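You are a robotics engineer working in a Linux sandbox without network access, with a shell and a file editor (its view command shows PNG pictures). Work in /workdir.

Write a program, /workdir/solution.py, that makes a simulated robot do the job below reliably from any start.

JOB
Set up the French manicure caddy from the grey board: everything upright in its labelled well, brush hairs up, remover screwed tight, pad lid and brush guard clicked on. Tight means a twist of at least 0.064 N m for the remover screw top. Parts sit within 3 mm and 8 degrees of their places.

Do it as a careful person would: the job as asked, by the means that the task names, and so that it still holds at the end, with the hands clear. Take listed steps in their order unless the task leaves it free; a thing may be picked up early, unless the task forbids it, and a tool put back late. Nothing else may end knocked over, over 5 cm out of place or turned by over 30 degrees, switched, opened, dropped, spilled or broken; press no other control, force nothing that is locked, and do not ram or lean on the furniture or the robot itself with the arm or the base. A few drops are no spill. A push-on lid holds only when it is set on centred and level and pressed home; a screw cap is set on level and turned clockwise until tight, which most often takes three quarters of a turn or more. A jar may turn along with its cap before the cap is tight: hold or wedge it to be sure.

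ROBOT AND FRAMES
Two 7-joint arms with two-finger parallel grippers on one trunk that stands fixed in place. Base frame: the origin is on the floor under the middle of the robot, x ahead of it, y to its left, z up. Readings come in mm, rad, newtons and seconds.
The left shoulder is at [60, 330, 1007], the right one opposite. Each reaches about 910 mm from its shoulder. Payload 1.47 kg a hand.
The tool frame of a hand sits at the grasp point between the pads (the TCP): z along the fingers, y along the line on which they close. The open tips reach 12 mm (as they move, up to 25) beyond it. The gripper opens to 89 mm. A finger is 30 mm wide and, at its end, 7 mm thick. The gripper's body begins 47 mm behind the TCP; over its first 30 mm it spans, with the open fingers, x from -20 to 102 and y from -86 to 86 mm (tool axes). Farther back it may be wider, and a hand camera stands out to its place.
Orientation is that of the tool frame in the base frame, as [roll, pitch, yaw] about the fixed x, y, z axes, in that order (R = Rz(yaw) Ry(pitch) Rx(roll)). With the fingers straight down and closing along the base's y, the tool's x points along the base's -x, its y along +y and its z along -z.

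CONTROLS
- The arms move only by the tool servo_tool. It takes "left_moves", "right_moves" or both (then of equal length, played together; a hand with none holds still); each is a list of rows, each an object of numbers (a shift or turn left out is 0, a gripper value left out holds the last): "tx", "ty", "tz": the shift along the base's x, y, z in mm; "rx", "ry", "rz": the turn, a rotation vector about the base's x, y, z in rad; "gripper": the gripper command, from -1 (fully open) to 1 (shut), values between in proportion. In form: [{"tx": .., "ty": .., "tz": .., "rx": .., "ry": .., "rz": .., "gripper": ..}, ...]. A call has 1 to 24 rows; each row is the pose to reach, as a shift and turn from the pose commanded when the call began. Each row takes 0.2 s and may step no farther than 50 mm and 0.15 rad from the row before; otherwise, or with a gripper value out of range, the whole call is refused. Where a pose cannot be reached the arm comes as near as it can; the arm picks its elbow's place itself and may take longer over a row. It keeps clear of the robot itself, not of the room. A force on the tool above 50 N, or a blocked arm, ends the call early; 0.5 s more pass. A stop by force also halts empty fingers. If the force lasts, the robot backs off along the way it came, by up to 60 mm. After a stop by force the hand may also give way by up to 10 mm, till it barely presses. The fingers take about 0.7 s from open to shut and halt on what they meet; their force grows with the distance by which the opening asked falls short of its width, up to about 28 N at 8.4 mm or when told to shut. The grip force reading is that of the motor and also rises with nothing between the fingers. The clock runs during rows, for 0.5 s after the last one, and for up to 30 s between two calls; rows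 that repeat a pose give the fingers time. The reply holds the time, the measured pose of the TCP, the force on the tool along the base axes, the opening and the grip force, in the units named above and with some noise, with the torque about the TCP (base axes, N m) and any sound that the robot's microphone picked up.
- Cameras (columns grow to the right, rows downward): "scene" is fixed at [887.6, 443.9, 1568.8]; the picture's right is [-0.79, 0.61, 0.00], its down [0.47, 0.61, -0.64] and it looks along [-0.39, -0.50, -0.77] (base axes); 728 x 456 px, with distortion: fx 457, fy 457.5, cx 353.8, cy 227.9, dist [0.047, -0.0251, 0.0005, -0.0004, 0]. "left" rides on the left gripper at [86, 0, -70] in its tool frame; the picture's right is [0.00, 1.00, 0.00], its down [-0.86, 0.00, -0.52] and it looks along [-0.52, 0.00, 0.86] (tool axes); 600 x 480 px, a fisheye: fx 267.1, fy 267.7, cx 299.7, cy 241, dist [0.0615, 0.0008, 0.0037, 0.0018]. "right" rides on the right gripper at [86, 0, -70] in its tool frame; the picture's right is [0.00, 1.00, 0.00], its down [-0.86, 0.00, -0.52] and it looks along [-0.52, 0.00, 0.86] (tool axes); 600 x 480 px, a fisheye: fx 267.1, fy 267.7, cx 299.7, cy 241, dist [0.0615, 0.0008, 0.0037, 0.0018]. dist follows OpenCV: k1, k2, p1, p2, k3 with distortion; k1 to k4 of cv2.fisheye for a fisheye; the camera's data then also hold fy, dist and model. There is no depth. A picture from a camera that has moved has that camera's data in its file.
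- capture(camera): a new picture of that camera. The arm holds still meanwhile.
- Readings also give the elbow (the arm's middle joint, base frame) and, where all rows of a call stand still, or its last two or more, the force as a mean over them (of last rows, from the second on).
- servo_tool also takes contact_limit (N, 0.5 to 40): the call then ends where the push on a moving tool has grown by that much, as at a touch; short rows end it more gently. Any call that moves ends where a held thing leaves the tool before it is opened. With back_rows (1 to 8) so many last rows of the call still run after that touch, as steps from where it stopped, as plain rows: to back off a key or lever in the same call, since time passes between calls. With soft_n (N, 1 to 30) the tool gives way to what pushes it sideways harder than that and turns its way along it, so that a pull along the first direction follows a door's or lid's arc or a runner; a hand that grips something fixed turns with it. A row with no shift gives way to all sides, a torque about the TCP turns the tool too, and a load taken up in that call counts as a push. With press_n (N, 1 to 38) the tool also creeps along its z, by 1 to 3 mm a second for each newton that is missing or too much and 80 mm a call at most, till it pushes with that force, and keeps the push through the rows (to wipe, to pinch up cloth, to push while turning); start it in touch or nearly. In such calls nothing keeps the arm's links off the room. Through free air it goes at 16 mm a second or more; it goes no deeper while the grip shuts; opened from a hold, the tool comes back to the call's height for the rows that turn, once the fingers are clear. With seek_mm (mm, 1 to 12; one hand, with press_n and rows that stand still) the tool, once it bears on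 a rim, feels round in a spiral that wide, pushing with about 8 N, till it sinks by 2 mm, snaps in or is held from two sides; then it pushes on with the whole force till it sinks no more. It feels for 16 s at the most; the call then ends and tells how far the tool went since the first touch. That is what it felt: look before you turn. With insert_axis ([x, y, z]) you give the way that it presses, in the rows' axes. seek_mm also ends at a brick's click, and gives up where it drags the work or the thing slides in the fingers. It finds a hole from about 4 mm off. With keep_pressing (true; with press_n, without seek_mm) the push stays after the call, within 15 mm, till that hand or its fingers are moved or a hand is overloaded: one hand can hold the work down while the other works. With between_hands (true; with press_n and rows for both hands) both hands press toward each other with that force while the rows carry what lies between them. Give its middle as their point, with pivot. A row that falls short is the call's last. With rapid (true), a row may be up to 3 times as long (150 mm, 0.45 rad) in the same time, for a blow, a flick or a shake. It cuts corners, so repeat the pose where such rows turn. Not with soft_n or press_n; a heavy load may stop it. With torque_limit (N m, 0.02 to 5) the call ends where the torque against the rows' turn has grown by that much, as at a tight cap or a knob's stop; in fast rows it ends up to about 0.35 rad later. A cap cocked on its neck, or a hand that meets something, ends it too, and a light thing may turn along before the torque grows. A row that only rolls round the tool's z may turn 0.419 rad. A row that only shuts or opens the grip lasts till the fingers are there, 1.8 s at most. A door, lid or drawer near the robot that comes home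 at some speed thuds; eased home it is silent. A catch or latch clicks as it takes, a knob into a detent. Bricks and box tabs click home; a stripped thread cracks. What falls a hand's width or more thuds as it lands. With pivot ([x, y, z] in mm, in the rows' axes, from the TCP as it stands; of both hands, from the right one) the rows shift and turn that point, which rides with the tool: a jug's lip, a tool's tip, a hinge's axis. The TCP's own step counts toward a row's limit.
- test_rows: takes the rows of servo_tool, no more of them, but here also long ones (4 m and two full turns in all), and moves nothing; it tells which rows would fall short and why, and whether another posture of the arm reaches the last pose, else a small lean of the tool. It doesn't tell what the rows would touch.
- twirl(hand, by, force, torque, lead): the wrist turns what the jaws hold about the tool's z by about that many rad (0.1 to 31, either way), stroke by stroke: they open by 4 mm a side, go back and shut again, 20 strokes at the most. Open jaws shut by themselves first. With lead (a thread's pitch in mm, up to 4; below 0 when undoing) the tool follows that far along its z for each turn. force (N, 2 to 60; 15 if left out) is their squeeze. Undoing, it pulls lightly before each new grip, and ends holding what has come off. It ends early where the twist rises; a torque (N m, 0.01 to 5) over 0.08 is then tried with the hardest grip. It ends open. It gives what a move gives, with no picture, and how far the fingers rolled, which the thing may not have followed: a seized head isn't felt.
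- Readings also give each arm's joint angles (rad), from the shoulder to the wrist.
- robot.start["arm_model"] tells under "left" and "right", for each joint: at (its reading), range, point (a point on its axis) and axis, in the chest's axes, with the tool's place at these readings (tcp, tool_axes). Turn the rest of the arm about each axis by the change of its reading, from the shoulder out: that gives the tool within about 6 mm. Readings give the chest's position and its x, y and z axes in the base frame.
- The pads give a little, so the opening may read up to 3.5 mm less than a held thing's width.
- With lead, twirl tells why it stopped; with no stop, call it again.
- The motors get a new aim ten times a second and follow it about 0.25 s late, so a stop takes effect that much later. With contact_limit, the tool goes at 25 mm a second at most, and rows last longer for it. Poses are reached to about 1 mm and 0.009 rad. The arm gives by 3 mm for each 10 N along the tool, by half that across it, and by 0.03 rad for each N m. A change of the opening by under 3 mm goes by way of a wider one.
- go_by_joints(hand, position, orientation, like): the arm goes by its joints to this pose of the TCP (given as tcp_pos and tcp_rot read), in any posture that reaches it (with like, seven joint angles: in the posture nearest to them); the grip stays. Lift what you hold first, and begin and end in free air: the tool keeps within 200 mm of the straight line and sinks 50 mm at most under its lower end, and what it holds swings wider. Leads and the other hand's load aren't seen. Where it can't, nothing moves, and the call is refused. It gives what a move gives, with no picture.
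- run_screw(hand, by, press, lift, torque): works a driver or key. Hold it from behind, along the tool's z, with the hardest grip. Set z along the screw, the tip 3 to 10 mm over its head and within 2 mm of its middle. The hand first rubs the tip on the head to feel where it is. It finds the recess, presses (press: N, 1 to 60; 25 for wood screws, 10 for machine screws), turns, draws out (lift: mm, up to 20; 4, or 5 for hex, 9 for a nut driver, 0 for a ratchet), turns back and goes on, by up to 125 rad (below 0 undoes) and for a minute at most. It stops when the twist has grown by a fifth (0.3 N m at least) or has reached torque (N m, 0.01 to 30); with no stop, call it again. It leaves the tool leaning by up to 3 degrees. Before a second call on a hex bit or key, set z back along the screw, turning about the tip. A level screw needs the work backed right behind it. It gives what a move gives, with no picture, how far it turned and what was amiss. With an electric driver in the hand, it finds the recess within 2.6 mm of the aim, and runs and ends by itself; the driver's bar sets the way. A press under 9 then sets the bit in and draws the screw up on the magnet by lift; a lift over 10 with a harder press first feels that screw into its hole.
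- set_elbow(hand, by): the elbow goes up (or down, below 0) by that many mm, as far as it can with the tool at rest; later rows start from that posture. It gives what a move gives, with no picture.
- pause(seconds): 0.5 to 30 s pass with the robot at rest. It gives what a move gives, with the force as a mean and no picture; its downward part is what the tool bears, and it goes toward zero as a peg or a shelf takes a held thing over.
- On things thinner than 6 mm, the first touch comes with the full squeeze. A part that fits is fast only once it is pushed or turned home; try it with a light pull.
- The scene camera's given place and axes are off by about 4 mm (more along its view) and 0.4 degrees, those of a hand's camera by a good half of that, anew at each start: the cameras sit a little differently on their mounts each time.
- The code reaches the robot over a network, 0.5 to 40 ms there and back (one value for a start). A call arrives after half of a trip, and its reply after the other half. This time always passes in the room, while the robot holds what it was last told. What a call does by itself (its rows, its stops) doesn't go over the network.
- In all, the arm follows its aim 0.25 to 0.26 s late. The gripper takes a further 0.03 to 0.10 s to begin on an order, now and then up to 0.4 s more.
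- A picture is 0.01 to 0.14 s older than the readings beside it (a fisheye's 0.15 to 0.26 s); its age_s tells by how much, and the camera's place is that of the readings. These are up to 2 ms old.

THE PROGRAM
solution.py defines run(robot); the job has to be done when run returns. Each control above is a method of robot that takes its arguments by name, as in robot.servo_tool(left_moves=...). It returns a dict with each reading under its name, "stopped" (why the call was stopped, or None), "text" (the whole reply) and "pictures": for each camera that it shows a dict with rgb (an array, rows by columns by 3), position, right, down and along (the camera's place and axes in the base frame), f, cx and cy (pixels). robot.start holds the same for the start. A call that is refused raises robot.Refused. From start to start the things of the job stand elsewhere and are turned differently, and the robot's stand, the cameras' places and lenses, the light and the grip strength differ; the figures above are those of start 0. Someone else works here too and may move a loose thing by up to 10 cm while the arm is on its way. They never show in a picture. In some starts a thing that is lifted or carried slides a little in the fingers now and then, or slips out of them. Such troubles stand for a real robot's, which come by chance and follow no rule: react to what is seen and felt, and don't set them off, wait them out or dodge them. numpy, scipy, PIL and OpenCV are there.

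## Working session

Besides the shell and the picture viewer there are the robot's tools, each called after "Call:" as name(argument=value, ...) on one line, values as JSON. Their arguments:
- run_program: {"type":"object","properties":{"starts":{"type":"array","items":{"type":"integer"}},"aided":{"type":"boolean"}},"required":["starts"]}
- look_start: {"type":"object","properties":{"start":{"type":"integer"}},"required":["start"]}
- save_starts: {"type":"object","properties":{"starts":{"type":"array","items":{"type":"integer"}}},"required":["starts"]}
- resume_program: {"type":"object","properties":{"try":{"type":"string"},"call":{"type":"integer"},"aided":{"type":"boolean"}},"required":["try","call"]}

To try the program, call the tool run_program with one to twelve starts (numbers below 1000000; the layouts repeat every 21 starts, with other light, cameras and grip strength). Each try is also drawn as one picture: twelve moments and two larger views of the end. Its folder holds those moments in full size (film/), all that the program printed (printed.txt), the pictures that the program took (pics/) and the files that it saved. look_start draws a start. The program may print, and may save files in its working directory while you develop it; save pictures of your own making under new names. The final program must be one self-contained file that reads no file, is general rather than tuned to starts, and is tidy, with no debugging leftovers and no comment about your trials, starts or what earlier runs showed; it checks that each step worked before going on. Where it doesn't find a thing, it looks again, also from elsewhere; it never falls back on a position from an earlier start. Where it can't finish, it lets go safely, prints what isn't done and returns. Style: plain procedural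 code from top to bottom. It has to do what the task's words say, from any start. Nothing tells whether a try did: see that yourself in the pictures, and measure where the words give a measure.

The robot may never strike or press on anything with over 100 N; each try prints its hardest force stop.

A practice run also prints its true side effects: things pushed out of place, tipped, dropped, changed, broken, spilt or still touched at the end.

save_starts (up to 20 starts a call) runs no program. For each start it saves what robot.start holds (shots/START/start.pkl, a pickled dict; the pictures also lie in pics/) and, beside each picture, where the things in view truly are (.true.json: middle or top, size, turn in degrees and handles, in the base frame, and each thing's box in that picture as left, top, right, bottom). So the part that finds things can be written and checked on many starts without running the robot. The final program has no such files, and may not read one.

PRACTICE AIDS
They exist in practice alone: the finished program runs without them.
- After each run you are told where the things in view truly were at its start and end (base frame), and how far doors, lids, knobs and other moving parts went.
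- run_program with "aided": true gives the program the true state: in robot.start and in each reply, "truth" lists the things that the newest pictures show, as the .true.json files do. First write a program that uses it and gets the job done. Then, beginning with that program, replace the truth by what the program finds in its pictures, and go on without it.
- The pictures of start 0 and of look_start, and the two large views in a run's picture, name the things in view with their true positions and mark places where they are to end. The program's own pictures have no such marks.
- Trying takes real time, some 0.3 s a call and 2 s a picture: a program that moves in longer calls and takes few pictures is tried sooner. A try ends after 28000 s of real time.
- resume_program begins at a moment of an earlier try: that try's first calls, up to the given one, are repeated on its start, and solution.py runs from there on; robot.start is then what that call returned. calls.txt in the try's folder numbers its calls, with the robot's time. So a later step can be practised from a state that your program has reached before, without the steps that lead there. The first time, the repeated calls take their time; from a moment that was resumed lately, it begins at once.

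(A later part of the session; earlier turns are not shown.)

```bash
cd /workdir && cat src/20_view.py src/40_parts.py src/50_find.py
```

```text
# ---------------------------------------------------------------- pictures

def mount_camera(view, error):
    """Sets the camera's place from the tool's pose and the error of its mount."""
    position, rotation = view.tool
    view.eye = position + rotation @ (CAMERA_AT + error[:3])
    view.axes = rotation @ turn(error[3:] / 1000) @ CAMERA_AXES


def project(view, points):
    """Fisheye projection of points in the base frame to pixels."""
    local = (points - view.eye) @ view.axes
    radius = np.hypot(local[..., 0], local[..., 1]) + 1e-9
    angle = np.arctan2(radius, local[..., 2])
    square, k = angle * angle, view.dist
    scale = angle * (1 + square * (k[0] + square * (k[1] + square * (k[2] + square * k[3])))) / radius
    return local[..., :2] * scale[..., None] * view.focal + view.centre


def sample(image, pixels):
    """Interpolated values of an image at pixels of any shape; zero outside of it."""
    flat = pixels.reshape(-1, 2).astype(np.float32)
    padded = np.resize(flat, (len(flat) // 1024 + 1, 1024, 2)) if len(flat) else np.zeros((1, 1024, 2), np.float32)
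    values = np.float32(cv2.remap(image, padded, None, cv2.INTER_LINEAR))
    return values.reshape((-1,) + image.shape[2:])[:len(flat)].reshape(pixels.shape[:-1] + image.shape[2:])


def make_view(picture, hand, tools, widths):
    """A picture with its camera and a mask of the pixels that no gripper hides."""
    view = SimpleNamespace(hand=hand, tool=tools[hand], image=np.ascontiguousarray(picture["rgb"], np.uint8),
                           focal=np.array([picture["f"], picture["fy"]]), dist=picture["dist"],
                           centre=np.array([picture["cx"], picture["cy"]]))
    mount_camera(view, S.mount[hand])
    rows, columns = np.indices(view.image.shape[:2])
    free = (np.hypot(columns - view.centre[0], rows - view.centre[1]) < 1.2 * view.focal[0]).astype(np.uint8)
    free[:3], free[-3:], free[:, :3], free[:, -3:] = 0, 0, 0, 0
    for side in HANDS:
        position, rotation = tools[side]
        for box in gripper_boxes(widths[side])[:9 if side == hand else None]:
            points = position + box_points(box, 25) @ rotation.T
            points = points[unit(points - view.eye) @ view.axes[:, 2] > 0]
            if len(points) > 2:
                cv2.fillConvexPoly(free, cv2.convexHull(np.int32(project(view, points))), 0)
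    view.free = cv2.erode(free, np.ones((5, 5), np.uint8))
    return view


def shows(view, points):
    """Which points are in a view's picture, and not behind a gripper."""
    return sample(view.free, project(view, points)) > 0


def find_edges(view, points, tangents, outward, reach, known=None):
    """Looks across a modelled outline for edges, within reach pixels of it.

    With known, only edges count where the picture turns away from that colour on the way
    outward. Returns the edges' pixels, the outline's normals and the edges' contrast.
    """
    pixels = project(view, points)
    along = unit(project(view, points + 0.2 * tangents) - pixels)
    normal = along[:, ::-1] * [1, -1]
    normal *= np.sign(((project(view, points + 0.2 * outward) - pixels) * normal).sum(1) + 1e-12)[:, None]
    steps = np.arange(-reach - 1, reach + 1.01, 0.5)
    across = pixels[:, None] + normal[:, None] * steps[:, None]
    colours = sum(sample(view.image, across + shift * along[:, None]) for shift in (-1, 0, 1)) / 3
    if known is None:
        slope = np.linalg.norm(colours[:, 2:] - colours[:, :-2], axis=2)
    else:
        apart = np.linalg.norm(colours - known, axis=2)
        slope = apart[:, 2:] - apart[:, :-2]
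    slope = slope / (np.linalg.norm(colours[:, 1:-1], axis=2).mean(1, keepdims=True) + 60)
    before, here, after = slope[:, :-2], slope[:, 1:-1], slope[:, 2:]
    steps = steps[2:-2]
    merit = np.where((here >= before) & (here > after) & (here > 0), here, 0)
    best = np.argmax(np.sqrt(merit) * np.exp(-0.7 * (steps / reach) ** 2), axis=1)
    index = np.arange(len(points)), best
    bend = np.maximum(2 * here[index] - before[index] - after[index], 1e-6)
    offset = steps[best] + np.clip(0.25 * (after[index] - before[index]) / bend, -0.25, 0.25)
    found = pixels + normal * offset[:, None]
    return found, normal, merit[index] * sample(view.free, found)


def fit_edges(start, spread, observe, reaches):
    """Fits parameters so that an outline lies on the pictures' edges.

    observe(x, reach) gives a function from parameters to pixels, and what find_edges gives.
    spread tells how far each parameter is expected to lie from start. Returns the
    parameters and the share of the outline that lies on an edge.
    """
    x, support = np.array(start, float), 0.0
    stiffness = 1 / np.square(spread)
    nudges = np.diag(np.minimum(spread, 1) * 1e-3)
    for reach in reaches:
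        predict, found, normal, contrast = observe(x, reach)
        if len(found) < 8:
            return x, 0.0
        pixels = predict(x)
        miss = ((pixels - found) * normal).sum(1)
        slopes = np.stack([((predict(x + n) - pixels) * normal).sum(1) / n.sum() for n in nudges], 1)
        trust = np.clip(contrast / 0.04, 0, 1) ** 2
        step = np.zeros_like(x)
        for scale in (0.6, 0.35, 0.2, 0.2):
            weight = trust / (1 + ((miss + slopes @ step) / (scale * reach)) ** 2) ** 2
            weighted = slopes.T * weight
            step = -np.linalg.solve(weighted @ slopes + np.diag(stiffness), weighted @ miss + stiffness * (x - start))
        x = x + step
        support = np.mean(trust * np.exp(-((miss + slopes @ step) / 0.9) ** 2))
    return x, support


# ---------------------------------------------------------------- the parts

def corners(name):
    return np.array([corner[:2] for corner in PROFILES[name]], float)


def length(name):
    return PROFILES[name][-1][0]


def middle_of(name):
    foot, axis = S.places[name]
    return foot + axis * length(name) / 2


def across(axis):
    """Two directions square to an axis (or to each of many) and to each other."""
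    first = unit(np.cross(axis, np.where(np.abs(axis[..., 2:]) < 0.7, UP, [1.0, 0.0, 0.0])))
    return first, np.cross(axis, first)


def inside(name, place, points, margin):
    """Which points lie in a part that is grown by margin."""
    heights, radii = corners(name)[1:-1].T
    offset = points - place[0]
    height = offset @ place[1]
    radius = np.sqrt(np.maximum((offset * offset).sum(-1) - height * height, 0))
    return ((height > heights[0] - margin) & (height < length(name) + margin)
            & (radius < np.interp(height, heights, radii) + margin))


def hidden(eye, points, places, margin=2.0):
    """Which points the parts at these places hide from an eye."""
    result = np.zeros(len(points), bool)
    rays = unit(eye - points)
    for name, (foot, axis) in places.items():
        size = np.hypot(length(name) / 2, corners(name)[:, 1].max()) + 2
        middle = foot + axis * length(name) / 2 - points
        nearest = (middle * rays).sum(1)
        close = (middle * middle).sum(1) - nearest ** 2 < size ** 2
        steps = np.maximum(nearest[close, None] + np.arange(-size, size, 2), 1.0)
        on_rays = points[close, None] + steps[..., None] * rays[close, None]
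        result[close] |= inside(name, (foot, axis), on_rays, margin).any(1)
    return result


def part_outline(name, place, eye):
    """The edges of a part that an eye sees: points, tangents and outward directions."""
    foot, axis = place
    shape, colours = corners(name), [corner[2] for corner in PROFILES[name]]
    eye_height = (eye - foot) @ axis
    eye_radius = np.linalg.norm(eye - foot - eye_height * axis) + 1e-6
    front = unit(eye - foot - eye_height * axis + 1e-6 * across(axis)[0])
    side = np.cross(axis, front)
    runs = np.diff(shape, axis=0)
    normals = unit(runs[:, ::-1] * [-1, 1])
    rows = []

    def facing(k, angles):
        return (normals[k, 0] * (eye_height - shape[k, 0])
                + normals[k, 1] * (eye_radius * np.cos(angles) - shape[k, 1])) > 0

    for k, (height, radius) in enumerate(shape[:-1]):
        if runs[k, 0] > 2.5:
            cosine = (radius - normals[k, 0] / normals[k, 1] * (eye_height - height)) / eye_radius
            for angle in np.arccos(cosine) * np.array([1, -1]) if abs(cosine) < 0.97 else ():
                way = np.cos(angle) * front + np.sin(angle) * side
                run = runs[k, 0] * axis + runs[k, 1] * way
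                count = int(np.linalg.norm(run) * np.linalg.norm(np.cross(unit(run), unit(eye - foot))) / 3) + 1
                rows += [(foot + height * axis + radius * way + run * (i + 0.5) / count, unit(run), way)
                         for i in range(count)]
        if k > 0:
            angles = np.linspace(0, 2 * np.pi, int(radius * 1.6) + 4, endpoint=False)
            below, above = facing(k - 1, angles), facing(k, angles)
            convex = runs[k - 1, 1] * runs[k, 0] > runs[k - 1, 0] * runs[k, 1]
            sharp = normals[k - 1] @ normals[k] < 0.4 or len(set(colours[k - 1:k + 1]) & set(COLOURS)) == 2
            for angle in angles[((below != above) & convex) | (below & above & sharp)]:
                way = np.cos(angle) * front + np.sin(angle) * side
                rows.append((foot + height * axis + radius * way, np.cross(axis, way), way))
    points, tangents, outward = (np.array(column) for column in zip(*rows))
    seen = ~hidden(eye, points, {name: place}, -0.4)
    return points[seen], tangents[seen], outward[seen]


def fit_part(name, place, views, shift=5.0, tilt=0.2, reaches=(4, 3, 2, 2)):
    """Refines a part's place on the edges in the views. Returns the place and its support.

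    shift (one number, or three along the base's axes) and tilt tell how far it may be off.
    """
    others = {other: where for other, where in S.places.items() if other != name}
    middle = place[0] + place[1] * length(name) / 2
    first, second = across(place[1])

    def motion(x):
        return middle + x[:3], turn(x[3] * first + x[4] * second)

    def placed(x):
        centre, rotation = motion(x)
        return centre + rotation @ (place[0] - middle), rotation @ place[1]

    def observe(x, reach):
        centre, rotation = motion(x)
        seen, edges = [], []
        for view in views:
            points, tangents, outward = part_outline(name, placed(x), view.eye)
            keep = shows(view, points) & ~hidden(view.eye, points, others) & ~behind_caddy(view.eye, points, 3.0)
            if keep.any():
                seen.append((view, (points[keep] - centre) @ rotation))
                edges.append(find_edges(view, points[keep], tangents[keep], outward[keep], reach))

        def predict(y):
            centre, rotation = motion(y)
            return np.concatenate([project(view, centre + points @ rotation.T) for view, points in seen])
        return [predict] + ([np.concatenate(column) for column in zip(*edges)] or [[], [], []])

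    x, support = fit_edges(np.zeros(5), np.r_[np.ones(3) * shift, tilt, tilt] / 3, observe, reaches)
    return placed(x), support


def behind_caddy(eye, points, ring_margin=0.0):
    """Which points the caddy hides from an eye, or are seen within ring_margin of a well's ring."""
    low, eye, wells = to_caddy(points), to_caddy(eye), np.array(list(WELLS.values()))
    on_top = (low + (eye - low) * (-low[..., 2:] / np.maximum(eye[2] - low[..., 2:], 1)))[..., :2]
    covered = (low[..., 2] < 0.5) & (np.abs(on_top) < CADDY_HALF + 1).all(-1)
    if ring_margin:
        off_ring = np.linalg.norm(on_top[..., None, :] - wells[:, :2], axis=-1) - wells[:, 3] + 1.5
        covered |= (np.abs(off_ring) < ring_margin).any(-1)
    return covered


# ---------------------------------------------------------------- finding parts

def balance_colours(views):
    """Sets each camera's gain so that the board reads as a neutral grey of 100."""
    board = from_caddy(grid(np.arange(-160, 70, 10), np.r_[-310:-150:10, 160:310:10], [BOARD_Z]).reshape(-1, 3))
    for hand in HANDS:
        colours = [sample(view.image, project(view, board[shows(view, board)])) for view in views if view.hand == hand]
        S.gain[hand] = np.float32(100 / np.median(np.concatenate(colours), axis=0))


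def sort_colours(view):
    """Sorts a view's pixels into colour bins, and notes how much each bin speaks for each colour.

    A colour counts for more the rarer it is, on the table and off it.
    """
    red, green, blue = np.moveaxis(view.image * S.gain[view.hand], 2, 0)
    level = (red + green + blue) / 3 + 15
    hues = np.stack([np.log(level / 115), (red - green) / level, (blue - green) / level])
    flat = (grid(*map(np.arange, level.shape))[..., ::-1] - view.centre) / view.focal
    spread = np.linalg.norm(flat, axis=-1, keepdims=True)
    angle = spread / (1 + view.dist[0] * spread ** 2)
    rays = np.concatenate([unit(flat) * np.sin(angle), np.cos(angle)], -1) @ view.axes.T
    ends = to_caddy(view.eye + rays * (view.eye[2] - S.caddy[2] - TABLE_Z) / np.maximum(-rays[..., 2:], 0.01))
    off_table = (ends[..., 0] < WORK_LOW[0] + 15) | (np.abs(ends[..., 1]) > WORK_HIGH[1] + 80)
    cells = np.int32((hues - HUE_LOW[:, None, None]) / HUE_STEP[:, None, None])
    bins = np.ravel_multi_index((off_table, *cells), (2,) + HUE_BINS, mode="clip")
    counts = np.bincount(bins[view.free > 0], minlength=2 * np.prod(HUE_BINS)).reshape((2,) + HUE_BINS)
    usual = ndimage.gaussian_filter(counts / (counts.sum((1, 2, 3), keepdims=True) + 1), (0, 0.7, 0.7, 0.7)).ravel()
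    present, bins = np.unique(bins, return_inverse=True)
    view.bins = np.uint16((bins.reshape(level.shape) + 1) * (view.free > 0))
    view.odds = {None: np.zeros(len(present) + 1, np.float32)}
    for colour in list(COLOURS) + list(MIXED):
        ratio = colour_share(colour)[present % np.prod(HUE_BINS)] / (usual[present] + 2e-6)
        view.odds[colour] = np.float32(np.r_[0, np.minimum(np.log(0.15 + ratio), 2.5)])


@cache
def colour_share(colour):
    """How the pixels of a colour are shared among the bins."""
    if colour in MIXED:
        return np.mean([colour_share(plain) for plain in MIXED[colour]], axis=0)
    mean, spread = COLOURS[colour]
    hues = HUE_LOW + (grid(*map(np.arange, HUE_BINS)) + 0.5) * HUE_STEP
    share = (1 + (((hues - mean) / spread) ** 2).sum(-1) / 8) ** -5.5
    return (share / share.sum()).ravel()


def bins_at(view, bins, points):
    pixels = np.int32(project(view, points) + 0.5)
    return bins[np.clip(pixels[..., 1], 0, bins.shape[0] - 1), np.clip(pixels[..., 0], 0, bins.shape[1] - 1)]


def unclaimed_bins(view, name):
    """A view's colour bins, blanked where the other known parts are."""
    if not hasattr(view, "bins"):
        sort_colours(view)
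    taken = np.zeros(view.bins.shape, np.uint8)
    for other, (foot, axis) in S.places.items():
        if other != name and unit(foot - view.eye) @ view.axes[:, 2] > 0.1:
            ways = heading(np.arange(16) * np.pi / 8)[:, :2] @ np.array(across(axis))
            rings = [project(view, foot + height * axis + (radius + 1.5) * ways) for height, radius in corners(other)]
            for pair in zip(rings, rings[1:]):
                cv2.fillConvexPoly(taken, cv2.convexHull(np.int32(np.concatenate(pair) + 0.5)), 1)
    return view.bins * (1 - taken)


@cache
def surface_points(name, count=120):
    """Evenly spread points on a part: their coordinates, normals and colours, in its own frame."""
    shape = corners(name)
    runs = np.diff(shape, axis=0)
    steps = (np.arange(50) + 0.5) / 50
    fine = (shape[:-1, None] + runs[:, None] * steps[:, None]).reshape(-1, 2)
    area = np.cumsum(fine[:, 1] * np.repeat(np.linalg.norm(runs, axis=1), 50))
    index = np.searchsorted(area, (np.arange(count) + 0.5) / count * area[-1])
    ways, normals = heading(np.arange(count) * 2.39996), unit(runs[:, ::-1] * [-1, 1])[index // 50]
    return (ways * fine[index, 1:] + UP * fine[index, :1], ways * normals[:, 1:] + UP * normals[:, :1],
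            [PROFILES[name][k][2] for k in index // 50])


def colour_match(name, middles, axes, views, bins, count=120):
    """How well the views' colours agree with a part at each of many places."""
    points, normals, colours = surface_points(name, count)
    frames = np.stack([*across(axes), axes], 1)
    points, normals = middles[:, None] + (points - UP * length(name) / 2) @ frames, normals @ frames
    total = np.zeros(len(middles))
    for view, view_bins in zip(views, bins):
        facing = np.maximum(np.einsum("hpk,hk->hp", normals, unit(view.eye - middles)), 0)
        found = bins_at(view, view_bins, points) * ~behind_caddy(view.eye, points)
        for colour in set(colours):
            chosen = np.array([c == colour for c in colours])
            total += (view.odds[colour][found[:, chosen]] * facing[:, chosen]).sum(1)
    return total * 4 / count / len(views)


def views_of(point, views, most=6):
    """The nearest views that show a point."""
    showing = [view for view in views if shows(view, point[None])[0]]
    return sorted(showing, key=lambda view: np.linalg.norm(view.eye - point))[:most]


def ground(points):
    """The height of the table, the board or the caddy under points."""
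    flat = to_caddy(points)[..., :2]
    height = np.where((np.abs(flat - BOARD_MIDDLE) < BOARD_HALF).all(-1), BOARD_Z, TABLE_Z)
    on_caddy = (np.abs(flat) < CADDY_HALF).all(-1)
    if on_caddy.any():
        height[on_caddy] = 0
        for x, y, depth, radius in WELLS.values():
            height[np.hypot(flat[..., 0] - x, flat[..., 1] - y) < radius + 1] = -depth
    return height + S.caddy[2]


def air_under(name, feet, axes):
    """How far a part would sink from each of many places; negative if it is in the ground."""
    shape = np.vstack([corners(name), (0, corners(name)[1, 1])])
    ways = heading(np.arange(8) * np.pi / 4)
    rings = (shape[:, None, :1] * UP + shape[:, None, 1:] * ways).reshape(-1, 3)
    points = feet[:, None] + rings @ np.stack([*across(axes), axes], 1)
    return (points[..., 2] - ground(points)).min(1)


def match_part(name, middles, axes, views, bins, shift, tilt):
    """Starting from the best of many guesses, the resting place where a part's colours match best."""
    random = np.random.default_rng(0)
    for count in (40, 40, 60, 60, 120, 120, 120):
        air = air_under(name, middles - axes * length(name) / 2, axes)
        middles = middles - UP * (air - np.clip(air, 0, 14 if name == "brush" else 1))[:, None]
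        order = np.argsort(-colour_match(name, middles, axes, views, bins, count))
        parents = order[np.arange(70) % min(5, len(order))]
        noise = random.normal(size=(2, 70, 3)) * (np.arange(70) >= 5)[:, None]
        middles, axes = middles[parents] + shift * noise[0], unit(axes[parents] + tilt * noise[1])
        shift, tilt = 0.7 * shift, 0.75 * tilt
    return middles[0] - axes[0] * length(name) / 2, axes[0]


def unsupported(name, place):
    """By how much a part at a place hangs in the air or sinks into the ground."""
    if name in CLOSURES and CLOSURES[name][0] in S.places:
        if np.linalg.norm(place[0] - goal_of(name)[0]) < overlap(name) + 4:
            return 0.0
    air = air_under(name, place[0][None], place[1][None])[0]
    return max(-air - 2, air - (14 if name == "brush" else 2), 0)


def judge(name, place, views, bins):
    """Fits a part on the edges. Returns its place and how sure that is, from 0 to 1."""
    (foot, axis), support = fit_part(name, place, views)
    match = colour_match(name, (foot + axis * length(name) / 2)[None], axis[None], views, bins)[0]
    amiss = unsupported(name, (foot, axis))
    return (foot, axis), support * np.clip(match, 0.01, 1) ** 0.5 * (0.96 + 0.04 * axis[2]) / (1 + amiss / 20)


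def examine(name, place, views, lifts=(0,)):
    """Fits a part near a place, or lifted from there by one of some heights.

    Returns the best place and its merit, which is about 1 for a part that is there.
    """
    bins, fits = [unclaimed_bins(view, name) for view in views], []
    for lift in lifts:
        (foot, axis), support = fit_part(name, (place[0] + lift * UP, place[1]), views, np.array([4, 4, 6]), 0.12)
        match = colour_match(name, (foot + axis * length(name) / 2)[None], axis[None], views, bins)[0]
        fits.append(((foot, axis), support + 0.4 * np.clip(match, -1, 1) - 0.003 * abs(lift)))
    return max(fits, key=lambda fit: fit[1])


def is_near(place, goal, within=4.5):
    return np.linalg.norm(place[0] - goal[0]) < within and place[1] @ goal[1] > np.cos(0.11)


def seen_home(name, views):
    """Whether the views show a part down in its place."""
    place, merit = examine(name, goal_of(name), views, (0, 5, 10, 15))
    return merit > 0.58 and is_near(place, goal_of(name), 3.5)


def identify(name, point, views, bins):
    """Tries a part standing, leaning, lying and upside down, with its telltale at a point."""
    height = TELLTALE[name][0]
    shift = 2 + np.interp(height, *corners(name)[1:-1].T) / 4
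    tilt = min(0.3, 2 * shift / length(name))
    around = heading(np.arange(72) * np.pi / 36)
    leaning, steep = unit(UP + 0.35 * around[::6]), unit(UP + np.vstack([around[::6], 2 * around[3::6]]))
    best = (None, 0.0)
    for ways, play in ((UP[None], 0), (leaning, tilt), (np.vstack([around, steep, -steep]), tilt), (-leaning, tilt)):
        axes = np.tile(ways, (3, 1))
        middles = point + axes * (length(name) / 2 - height + np.repeat([-9, 0, 9], len(ways))[:, None])
        place = match_part(name, middles, axes, views, bins, shift, play)
        best = max(best, judge(name, place, views, bins), key=lambda result: result[1])
    return best


def search(names, views, low, high):
    """Seeks parts in a box of the caddy's frame, and notes the places of those it finds."""
    cells = from_caddy(grid(*[np.arange(a, b, 3.5) for a, b in zip(low, high)])).astype(np.float32)
    pixels = []
    for view in views:
        pixel = np.int32(project(view, cells) + 0.5)
        index = np.ravel_multi_index((pixel[..., 1], pixel[..., 0]), view.free.shape, mode="clip")
        pixels.append(np.int32(index * (np.linalg.norm(cells - view.eye, axis=-1) < 420)))
    for name in names:
        S.places.pop(name, None)
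    for name in names:
        height, colour = TELLTALE[name]
        radius = np.interp(height, *corners(name)[1:-1].T)
        bins = {id(view): unclaimed_bins(view, name) for view in views}
        odds = [view.odds[colour][bins[id(view)].ravel()][index] for view, index in zip(views, pixels)]
        votes = ndimage.gaussian_filter(sum(odds) / (sum(o != 0 for o in odds) + 1.5), min(radius, 14) / 8)
        best = (None, 0.0)
        if S.tries[name] and (name in WELLS or CLOSURES[name][0] in S.places):
            near = views_of(goal_of(name)[0], views)
            best = (goal_of(name), 1.0) if near and seen_home(name, near) else best
        for _ in range(6):
            peak = cells[np.unravel_index(votes.argmax(), votes.shape)].astype(float)
            if votes.max() < 0.1 or best[1] > 0.55:
                break
            votes[np.linalg.norm(cells - peak, axis=-1) < radius + 14] = 0
            near = views_of(peak, views)
            if len(near) > 1:
                best = max(best, identify(name, peak, near, [bins[id(view)] for view in near]), key=lambda r: r[1])
        S.sure[name] = best[1]
        if best[1] > 0.3:
            S.places[name] = best[0]
```

```bash
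cd /workdir && cat src/60_move.py src/70_plan.py
```

```text
# ---------------------------------------------------------------- moving
# A tool's pose is (x, y, z, roll, lean x, lean y): the fingers point down, are rolled about
# the vertical, and then lean toward (lean x, lean y) by the length of that vector.

def rotation_of(poses):
    swing = poses[..., [5, 4, 3]] * [1, -1, 0]
    return turn(swing) @ turn(poses[..., 3:4] * UP) @ FINGERS_DOWN


def pose_of(positions, rotations, near):
    """Poses from positions and rotations, their rolls as close as can be to near."""
    fingers = rotations[..., 2]
    lean = unit(fingers[..., :2]) * np.arccos(np.clip(-fingers[..., 2:], -1, 1))
    poses = np.concatenate([positions, 0 * lean[..., :1], lean], -1)
    rolled = np.swapaxes(rotation_of(poses), -1, -2) @ rotations
    poses[..., 3] = near + wrap(np.arctan2(rolled[..., 0, 1], rolled[..., 0, 0]) - near)
    return poses


def raised(pose, height):
    return pose + np.array([0, 0, height, 0, 0, 0])


def rolled(pose, angle):
    return pose + np.array([0, 0, 0, angle, 0, 0])


def wrist_of(hand, positions, rotations):
    """Where the wrist is, seen from the shoulder."""
    return positions - 247 * rotations[..., 2] - SHOULDER[hand]


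def bearing(vectors):
    return np.arctan2(vectors[..., 1], vectors[..., 0])


def arm_poses(hand, positions, rotations):
    """Poses whose rolls keep the wrist's last joint nearest to its middle."""
    return pose_of(positions, rotations, bearing(wrist_of(hand, positions, rotations)))


def effort(hand, poses):
    """How awkward poses are for an arm; infinite where they are out of its reach."""
    rotations = rotation_of(poses)
    fingers, wrist = rotations[..., 2], wrist_of(hand, poses[:, :3], rotations)
    along = (wrist * fingers).sum(1)
    span = np.hypot(np.linalg.norm(wrist - along[:, None] * fingers, axis=1) - 76, along)
    roll, outward = np.abs(poses[:, 3] - bearing(wrist)), unit(wrist[:, :2])
    ahead = (poses[:, 4:] * outward).sum(1)
    aside = np.linalg.norm(poses[:, 4:] - ahead[:, None] * outward, axis=1)
    excess = np.maximum([(span - 600) / 35, (170 - wrist[:, 0]) / 25, (roll - 2.3) / 0.4, -1.5 * ahead, 0.5 * aside], 0)
    return np.where((span < 645) & (wrist[:, 0] > 120) & (roll < 3), (excess ** 2).sum(0) + 0.05 * roll ** 2, np.inf)


def call(control, **arguments):
    try:
        reply = getattr(S.robot, control)(**arguments)
    except S.robot.Refused as refusal:
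        raise Trouble(f"{control} was refused: {refusal}") from refusal
    S.reply.update(reply)
    return reply


def tool(hand):
    return np.array(S.reply[hand + "_tcp_pos"]), Rotation.from_euler("xyz", S.reply[hand + "_tcp_rot"]).as_matrix()


def measured(hand):
    return pose_of(*tool(hand), S.aim[hand][3])


def opening(hand):
    return S.reply[hand + "_grip_width"]


def line(start, end, step, angle=0.13):
    """Poses that lead from start to end in steps of at most step and angle."""
    change = end - start
    count = max(np.linalg.norm(change[:3]) / step, (abs(change[3]) + np.linalg.norm(change[4:])) / angle, 1)
    return np.linspace(start, end, int(np.ceil(count)) + 1)[1:]


def rows_for(hand, poses):
    aim = S.aim[hand]
    turns = Rotation.from_matrix(rotation_of(poses) @ rotation_of(aim).T).as_rotvec()
    return [dict(zip(("tx", "ty", "tz", "rx", "ry", "rz"), row.tolist()))
            for row in np.hstack([poses[:, :3] - aim[:3], turns])]


def play(hand, poses, width=None, **options):
    """Moves through poses. Returns whether a limit in the options ended that early."""
    for first in range(0, len(poses), 22):
        part, start = poses[first:first + 22], S.aim[hand]
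        rows = rows_for(hand, part)
        if width is not None:
            rows[0]["gripper"] = float(np.clip(1 - 2 * width / FULLY_OPEN, -1, 1))
        reply = call("servo_tool", **{hand + "_moves": rows}, **options)
        stop, short = reply["stopped"] or "", "out of reach" in reply["text"]
        S.snapped |= "snap" in reply["text"] or "click" in reply["text"]
        if "row's line" in stop:
            way = unit(part[-1, :3] - start[:3])
            S.aim[hand] = np.r_[start[:3] + way * (way @ (tool(hand)[0] - start[:3])), part[-1, 3:]]
        elif stop or short or "press_n" in options:
            passed = part[np.argmin(np.linalg.norm(rotation_of(part) - tool(hand)[1], axis=(1, 2)))]
            S.aim[hand] = pose_of(*tool(hand), passed[3])
        else:
            S.aim[hand] = part[-1]
        if short or "left the tool" in stop or (stop and not options):
            raise Trouble(f"the {hand} arm was stopped: {stop or 'out of reach'}")
        if stop:
            return True
    return False


def move(hand, pose, step=20.0, angle=0.13, **options):
    return play(hand, line(S.aim[hand], pose, step, angle), **options)


def set_opening(hand, width):
    play(hand, S.aim[hand][None], width)


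def creep(hand, pose):
    """Goes slowly to a pose, making up for how far the tool is now off its aim."""
    S.aim[hand] = S.aim[hand] + 0.7 * (measured(hand) - S.aim[hand])
    return move(hand, pose, 4.0, contact_limit=5)


def capture(hand):
    picture = call("capture", camera=hand)["pictures"][hand]
    return make_view(picture, hand, {side: tool(side) for side in HANDS}, {side: opening(side) for side in HANDS})


def look(hand):
    """A view taken once the arm has come to rest."""
    play(hand, S.aim[hand][None])
    return capture(hand)


# ---------------------------------------------------------------- keeping clear

@cache
def gripper_points(*widths):
    """Points on the gripper at these openings, in the tool frame."""
    boxes = [box for width in widths for box in gripper_boxes(width)[:6]] + gripper_boxes(max(widths))[6:]
    return np.float32(np.vstack([box_points(box, 5 if box[5] > -15 else 9 if box[4] > -130 else 14) for box in boxes]))


def part_points(name, place, count):
    foot, axis = place
    points = surface_points(name, count)[0] * ([1.1, 1.1, 1] if name in STAGES[0] else 1)
    return foot + points @ np.stack([*across(axis), axis])


def map_cells(points):
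    cells = np.int32((points[..., :2] - MAP_LOW) / MAP_STEP)
    last = np.int32((MAP_HIGH - MAP_LOW) / MAP_STEP) - 1
    return np.clip(cells[..., 0], 0, last[0]), np.clip(cells[..., 1], 0, last[1])


def map_points():
    return grid(*[np.arange(low + MAP_STEP / 2, high, MAP_STEP) for low, high in zip(MAP_LOW, MAP_HIGH)], [0])[:, :, 0]


def height_map(leave_out=()):
    """The height of what stands on the table, grown sideways by each of the MARGINS.

    Beyond the work area, where other things are kept, a wall is assumed. With the smallest
    margin it gives way around the parts that are left out.
    """
    points = map_points()
    x, y, _ = np.moveaxis(to_caddy(points), 2, 0)
    heights = np.where((np.abs(x - BOARD_MIDDLE[0]) < BOARD_HALF[0]) & (np.abs(y) < BOARD_HALF[1]), BOARD_Z, TABLE_Z)
    heights[(np.abs(x) < CADDY_HALF[0]) & (np.abs(y) < CADDY_HALF[1])] = 0
    for at_x, at_y, half_x, half_y, top in FIXTURES:
        heights[(np.abs(x - at_x) < half_x) & (np.abs(y - at_y) < half_y)] = top
    heights = np.float32(heights + S.caddy[2] + 1)
    for name in set(S.places) - set(leave_out):
        skin = part_points(name, S.places[name], 5000)
        np.maximum.at(heights, map_cells(skin), skin[:, 2] + 4)
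    beyond = np.maximum(x - 80, np.abs(y) - WORK_HIGH[1])
    wall = np.float32(np.select([x > 240, beyond > 25, beyond > 0], [150, 45, 15], 0) + S.caddy[2] + TABLE_Z)
    layers = [np.maximum(heights, wall) for _ in MARGINS]
    for name in set(leave_out) & set(S.places):
        around = np.linalg.norm((points - middle_of(name))[..., :2], axis=-1) < 70
        layers[0][around] = heights[around]
    discs = [cv2.getStructuringElement(cv2.MORPH_ELLIPSE, (int(2 * m / MAP_STEP) + 1,) * 2) for m in MARGINS]
    return np.stack([cv2.dilate(layer, disc) for layer, disc in zip(layers, discs)], -1)


def depth_in(heights, poses, points):
    """How far the tool would have to rise from each pose for its points to clear each map."""
    world = np.float32(poses[:, None, :3]) + points @ np.float32(np.swapaxes(rotation_of(poses), 1, 2))
    return (heights[map_cells(world)] - world[..., 2:]).max(1)


def travel(hand, pose, width=None):
    """Goes to a pose, rising over what is in the way; ends above it if it is too near to things."""
    points, step, floor = gripper_points(round(opening(hand)), round(width or opening(hand))), 44.0, 90
    leave_out = ()
    if S.load and S.load.hand == hand:
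        points, step, floor = np.vstack([points, part_points(S.load.name, S.load.hold, 600)]), 24.0, TABLE_Z
        leave_out = (S.load.name,)
    heights = np.maximum(height_map(leave_out)[..., -1:], S.caddy[2] + floor - 20)
    way = np.vstack([S.aim[hand], line(S.aim[hand], pose, step)])
    fine = np.linspace(way[0], way[-1], 4 * len(way) - 3)
    needed = ndimage.maximum_filter1d(fine[:, 2] + depth_in(heights, fine, points)[:, 0] + 20, 9)[::4]
    needed = np.minimum(np.maximum.accumulate(needed), np.maximum.accumulate(needed[::-1])[::-1])
    way[:, 2] = np.maximum(way[:, 2], needed)
    lift = [way[0]] * (2 if way[0, 2] > S.aim[hand][2] + 1 else 0)
    stations = [S.aim[hand]] + lift + list(way[1:])
    play(hand, np.vstack([line(start, end, step + 1, 0.135) for start, end in zip(stations, stations[1:])]), width)


def joints(hand):
    return np.array(S.reply[hand + "_joint angles"])


def arm_at(hand, angles):
    """At these joint angles: the joints' points and then the TCP, the joints' axes, the tool's rotation."""
    model = S.model[hand]
    rotation, shift, points, axes = np.eye(3), S.chest, [], []
    for axis, point, step in zip(model["axis"], model["point"], turn(model["axis"] * (angles - model["at"])[:, None])):
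        points.append(rotation @ point + shift)
        axes.append(rotation @ axis)
        shift, rotation = shift + rotation @ (point - step @ point), rotation @ step
    return np.array(points + [rotation @ model["tcp"] + shift]), np.array(axes), rotation @ model["tool_axes"].T


def link_points(points, axes):
    """Points along the middle of an arm's links, from the shoulder to behind the gripper."""
    shoulder, upper_arm, elbow, wrist = points[[1, 2, 3, 5]]
    forearm = wrist + axes[4] * ((elbow - wrist) @ axes[4])
    flange = points[6] + axes[6] * ((wrist - points[6]) @ axes[6])
    return np.vstack([np.linspace(shoulder, upper_arm, 5), elbow, np.linspace(forearm, wrist, 7), flange])


def foresee(hand, poses):
    """The joint angles and link points along poses, the joints turning as little as they can.

    The lists end early at a pose that is out of reach.
    """
    angles, track, links = joints(hand), [], []
    low, high = S.model[hand]["range"].T
    for position, rotation in zip(poses[:, :3], rotation_of(poses)):
        for _ in range(3):
            points, axes, now = arm_at(hand, angles)
            miss = np.r_[(position - points[-1]) / 1000, np.cross(now.T, rotation.T).sum(0) / 2]
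            slopes = np.vstack([np.cross(axes, points[-1] - points[:-1]).T / 1000, axes.T])
            angles = angles + slopes.T @ np.linalg.solve(slopes @ slopes.T + 1e-4 * np.eye(6), miss)
        if np.linalg.norm(miss) > 0.003 or np.minimum(angles - low, high - angles).min() < 0.05:
            break
        track.append(angles)
        links.append(link_points(points, axes))
    return track, links


def table_top(heights):
    """The top of a height map, for finding distances."""
    points = map_points()
    points[..., 2] = heights[..., -1]
    return cKDTree(points[::5, ::5].reshape(-1, 3))


def strain(hand, stations, top):
    """How hard it is for an arm to go through stations from where it is.

    It is infinite if the arm cannot, or if it comes too near to the table's top or the robot itself.
    """
    poses = np.vstack([line(start, end, 40) for start, end in zip([S.aim[hand]] + stations, stations)])
    track, links = foresee(hand, poses)
    if len(track) < len(poses):
        return np.inf
    low, high = S.model[hand]["range"].T
    spare = np.minimum(track - low, high - track).min()
    swing = np.abs(np.diff([joints(hand)] + track, axis=0)).max()
    points, axes, _ = arm_at(OTHER[hand], joints(OTHER[hand]))
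    body = cKDTree(np.vstack([MAST, link_points(points, axes), np.linspace(points[6], points[7], 4)]))
    links = np.vstack(links)
    gap = min(top.query(links, distance_upper_bound=130)[0].min() - 85, body.query(links)[0].min() - 150)
    if gap < 0 or swing > 0.8:
        return np.inf
    return np.square(np.maximum([(0.4 - spare) / 0.2, (swing - 0.3) / 0.15, (30 - gap) / 20], 0)).sum()


def reachable(hand, stations):
    """Whether the robot's own test lets an arm go through stations from where it is."""
    path = np.vstack([line(start, end, 400, 0.9) for start, end in zip([S.aim[hand]] + stations, stations)])
    try:
        return "every row is in reach" in call("test_rows", **{hand + "_moves": rows_for(hand, path[:24])})["text"]
    except Trouble:
        return False


def home_pose(hand):
    return np.array([330, 420 * SIDE[hand], 1030, 0.3 * SIDE[hand], 0, 0])


def park(hand):
    """Takes an arm to its side, and back into the posture that it first had there."""
    home, risen = home_pose(hand), raised(S.aim[hand], max(1030 - S.aim[hand][2], 0))
    if np.linalg.norm(S.aim[hand] - home) < 5:
        return
    try:
        if S.caddy is None:
            move(hand, home, 45)
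        elif np.isfinite(strain(hand, [raised(S.aim[hand], 30), home], table_top(height_map()))):
            travel(hand, home)
        else:
            move(hand, risen)
    except Trouble as trouble:
        print(trouble)
    posture = S.posture.setdefault(hand, joints(hand))
    if np.abs(joints(hand) - posture).max() > 0.3 or np.linalg.norm(S.aim[hand] - home) > 5:
        call("go_by_joints", hand=hand, position=home[:3].tolist(), like=posture.tolist(),
             orientation=Rotation.from_matrix(rotation_of(home)).as_euler("xyz").tolist())
        S.aim[hand] = pose_of(*tool(hand), home[3])


# ---------------------------------------------------------------- planning grips
# A hold is a part's place in the frame of the tool that grips it.

def goal_of(name):
    """The place where a part belongs."""
    if name in WELLS:
        x, y, depth, _ = WELLS[name]
        return from_caddy([x, y, -depth]), UP
    host, height, _ = CLOSURES[name]
    foot, axis = S.places[host]
    return foot + height * axis, axis


def overlap(name):
    """How deep a part goes into its well, or over what it closes."""
    return WELLS[name][2] if name in WELLS else length(CLOSURES[name][0]) - CLOSURES[name][1]


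def hold_for(name, pitch, overshoot):
    """The hold with the fingers pitched against the axis, their tips overshooting the grip."""
    height, width = GRIPS[name]
    axis = np.array([np.sin(pitch), 0, -np.cos(pitch)])
    return (finger_reach(width) - overshoot) * UP - height * axis, axis


def holding(pose, hold, place):
    """The pose nearest to a pose at which a part in this hold is at a place."""
    rotation = rotation_of(pose)
    for _ in range(2):
        rotation = turn(np.cross(rotation @ hold[1], place[1])) @ rotation
    return pose_of(place[0] - rotation @ hold[0], rotation, pose[3])


def grip_poses(name, place, hold, width, heights, hands, lift):
    """For each hand, the best poses that hold a part at a place, with their costs.

    The part may be spun about its axis at will. The fingers must be able to come straight
    down, opened to width, and the arm must also reach lift higher.
    """
    first, second = across(place[1])
    ways = heading(np.arange(36) * np.pi / 18)[:, :2] @ np.stack([first, second])
    frames = np.stack([np.cross(ways, place[1]), ways, np.tile(place[1], (36, 1))], -1)
    forward = unit(np.cross([0, 1, 0], hold[1]))
    rotations = frames @ np.stack([forward, np.cross(hold[1], forward), hold[1]])
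    rotations = rotations[rotations[:, 2, 2] < 0.02]
    if not len(rotations):
        return {}
    positions = place[0] - rotations @ hold[0]
    poses = {hand: arm_poses(hand, positions, rotations) for hand in hands}
    costs = {hand: np.maximum(effort(hand, poses[hand]), effort(hand, raised(poses[hand], lift))) for hand in hands}
    kept = np.isfinite(np.min(list(costs.values()), axis=0))
    if not kept.any():
        return {}
    tried, points = poses[hands[0]][kept], gripper_points(width, GRIPS[name][1])
    clear = (depth_in(heights, tried, points) < 0).sum(1)
    skin = part_points(name, hold, 600)
    sweep = np.swapaxes(rotations[kept], 1, 2)[:, None, :, 2] * np.arange(0, 60, 4)[:, None]
    passing = skin[None, None] - sweep[:, :, None]
    for box in np.reshape(gripper_boxes(width - 3), (-1, 3, 2)):
        if box[2, 1] > passing[..., 2].min():
            clear[((passing > box[:, 0]) & (passing < box[:, 1])).all(-1).any((1, 2))] = 0
    crowding = np.full(len(kept), np.inf)
    crowding[kept] = np.array([np.inf, 3, 1.2, 0.3, 0])[clear] + 3 * rotations[kept, 2, 1] ** 2
    totals = {hand: costs[hand] + crowding for hand in hands}
    return {hand: [(total[k], poses[hand][k]) for k in np.argsort(total)[::2] if np.isfinite(total[k])]
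            for hand, total in totals.items()}


def aside_of(hand, pose):
    """A second pose from which to look at what is under the fingers."""
    return min((rolled(pose, angle) for angle in (1.1, -1.1)), key=lambda other: effort(hand, other[None])[0])


def route_of(plan):
    """The stations through which a plan takes its arm."""
    over_pick, over_put = (raised(pose, max(S.caddy[2] + 120 - pose[2], 55)) for pose in (plan.pick, plan.put))
    return [aside_of(plan.hand, over_pick), over_pick, plan.pick, over_pick, over_put, plan.put, over_put]


def plans_with(name, hold, width, goals, heights):
    """Ways to take a part in this hold to one of the goals, the cheapest first."""
    picks = grip_poses(name, S.places[name], hold, width, heights, HANDS, 70)
    hands, plans = [hand for hand in picks if picks[hand]], []
    for goal in goals if hands else ():
        for hand, puts in grip_poses(name, goal, hold, width, heights, hands, 50).items():
            plans += [SimpleNamespace(name=name, hand=hand, hold=hold, width=width, pick=pick, put=put,
                                      goal=goal, cost=pick_cost + put_cost)
                      for (pick_cost, pick), (put_cost, put) in product(picks[hand][:2], puts)]
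    return sorted(plans, key=lambda plan: plan.cost)


def cheapest_plan(name, goals, final, limit):
    """The cheapest way below a limit to take a part to one of the goals, or None."""
    heights = height_map((name, CLOSURES[name][0]) if final and name in CLOSURES else (name,))
    pitches = {"screw top": (0,), "pad lid": (0,), "brush guard": (0, 12, 24)}.get(name) if final else None
    grips = sorted((pitch / 40 + shallow + narrow + (0 if final else 3), pitch, overshoot, gap)
                   for pitch in pitches or (0, 12, 24, 36, 48, 60, 70, 80, 90)
                   for overshoot, shallow in ((10, 0), (5, 0.5), (2.5, 2), (0.5, 4))
                   for gap, narrow in ((18, 0), (10, 0.7)))
    best, strains, top = None, {}, table_top(heights)
    for basic, pitch, overshoot, gap in grips:
        if basic > limit:
            break
        hold = hold_for(name, np.radians(pitch), overshoot)
        for plan in plans_with(name, hold, GRIPS[name][1] + gap, goals, heights)[:40]:
            if basic + plan.cost > limit:
                break
            key = (plan.hand, *np.round(np.r_[plan.pick[3:], plan.put[3:], plan.put[:2] / 500], 1))
            if key not in strains:
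                strains[key] = strain(plan.hand, route_of(plan), top)
            plan.cost, plan.final, plan.sink = basic + plan.cost + strains[key], final, 3.5 * (overshoot < 1)
            if plan.cost < limit and reachable(plan.hand, route_of(plan)):
                best, limit = plan, plan.cost - 0.15
    return best


def free_spots(name, count=4):
    """Roomy places on the board where a part can stand within the reach of both hands."""
    heights = height_map((name,))[..., 0]
    room = ndimage.distance_transform_edt(np.abs(heights - S.caddy[2] - BOARD_Z - 1) < 1) * MAP_STEP
    spots = from_caddy(grid(np.arange(-150, 60, 10), np.arange(-300, 301, 10), [BOARD_Z]).reshape(-1, 3))
    above = np.tile(FINGERS_DOWN, (len(spots), 1, 1))
    strain = [np.minimum(effort(hand, arm_poses(hand, spots + 130 * UP, above)), 4) for hand in HANDS]
    spare = room[map_cells(spots)] - corners(name)[:, 1].max()
    costs = np.where(spare > 4, np.sum(strain, 0) - np.minimum(spare, 30) / 10, np.inf)
    costs += np.linalg.norm(spots - S.places[name][0], axis=1) / 400
    chosen = []
    while len(chosen) < count and np.isfinite(costs.min()):
        chosen.append((spots[costs.argmin()], UP))
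        costs[np.linalg.norm(spots - chosen[-1][0], axis=1) < 60] = np.inf
    return chosen


def best_plan(name, limit):
    """The cheapest way below a limit for a part to its goal, or else to a spot from which it gets there."""
    plan = cheapest_plan(name, [goal_of(name)], True, limit)
    if (plan.cost if plan else limit) > 5 and name not in S.relayed and name != "brush":
        return cheapest_plan(name, free_spots(name), False, plan.cost if plan else limit) or plan
    return plan
```

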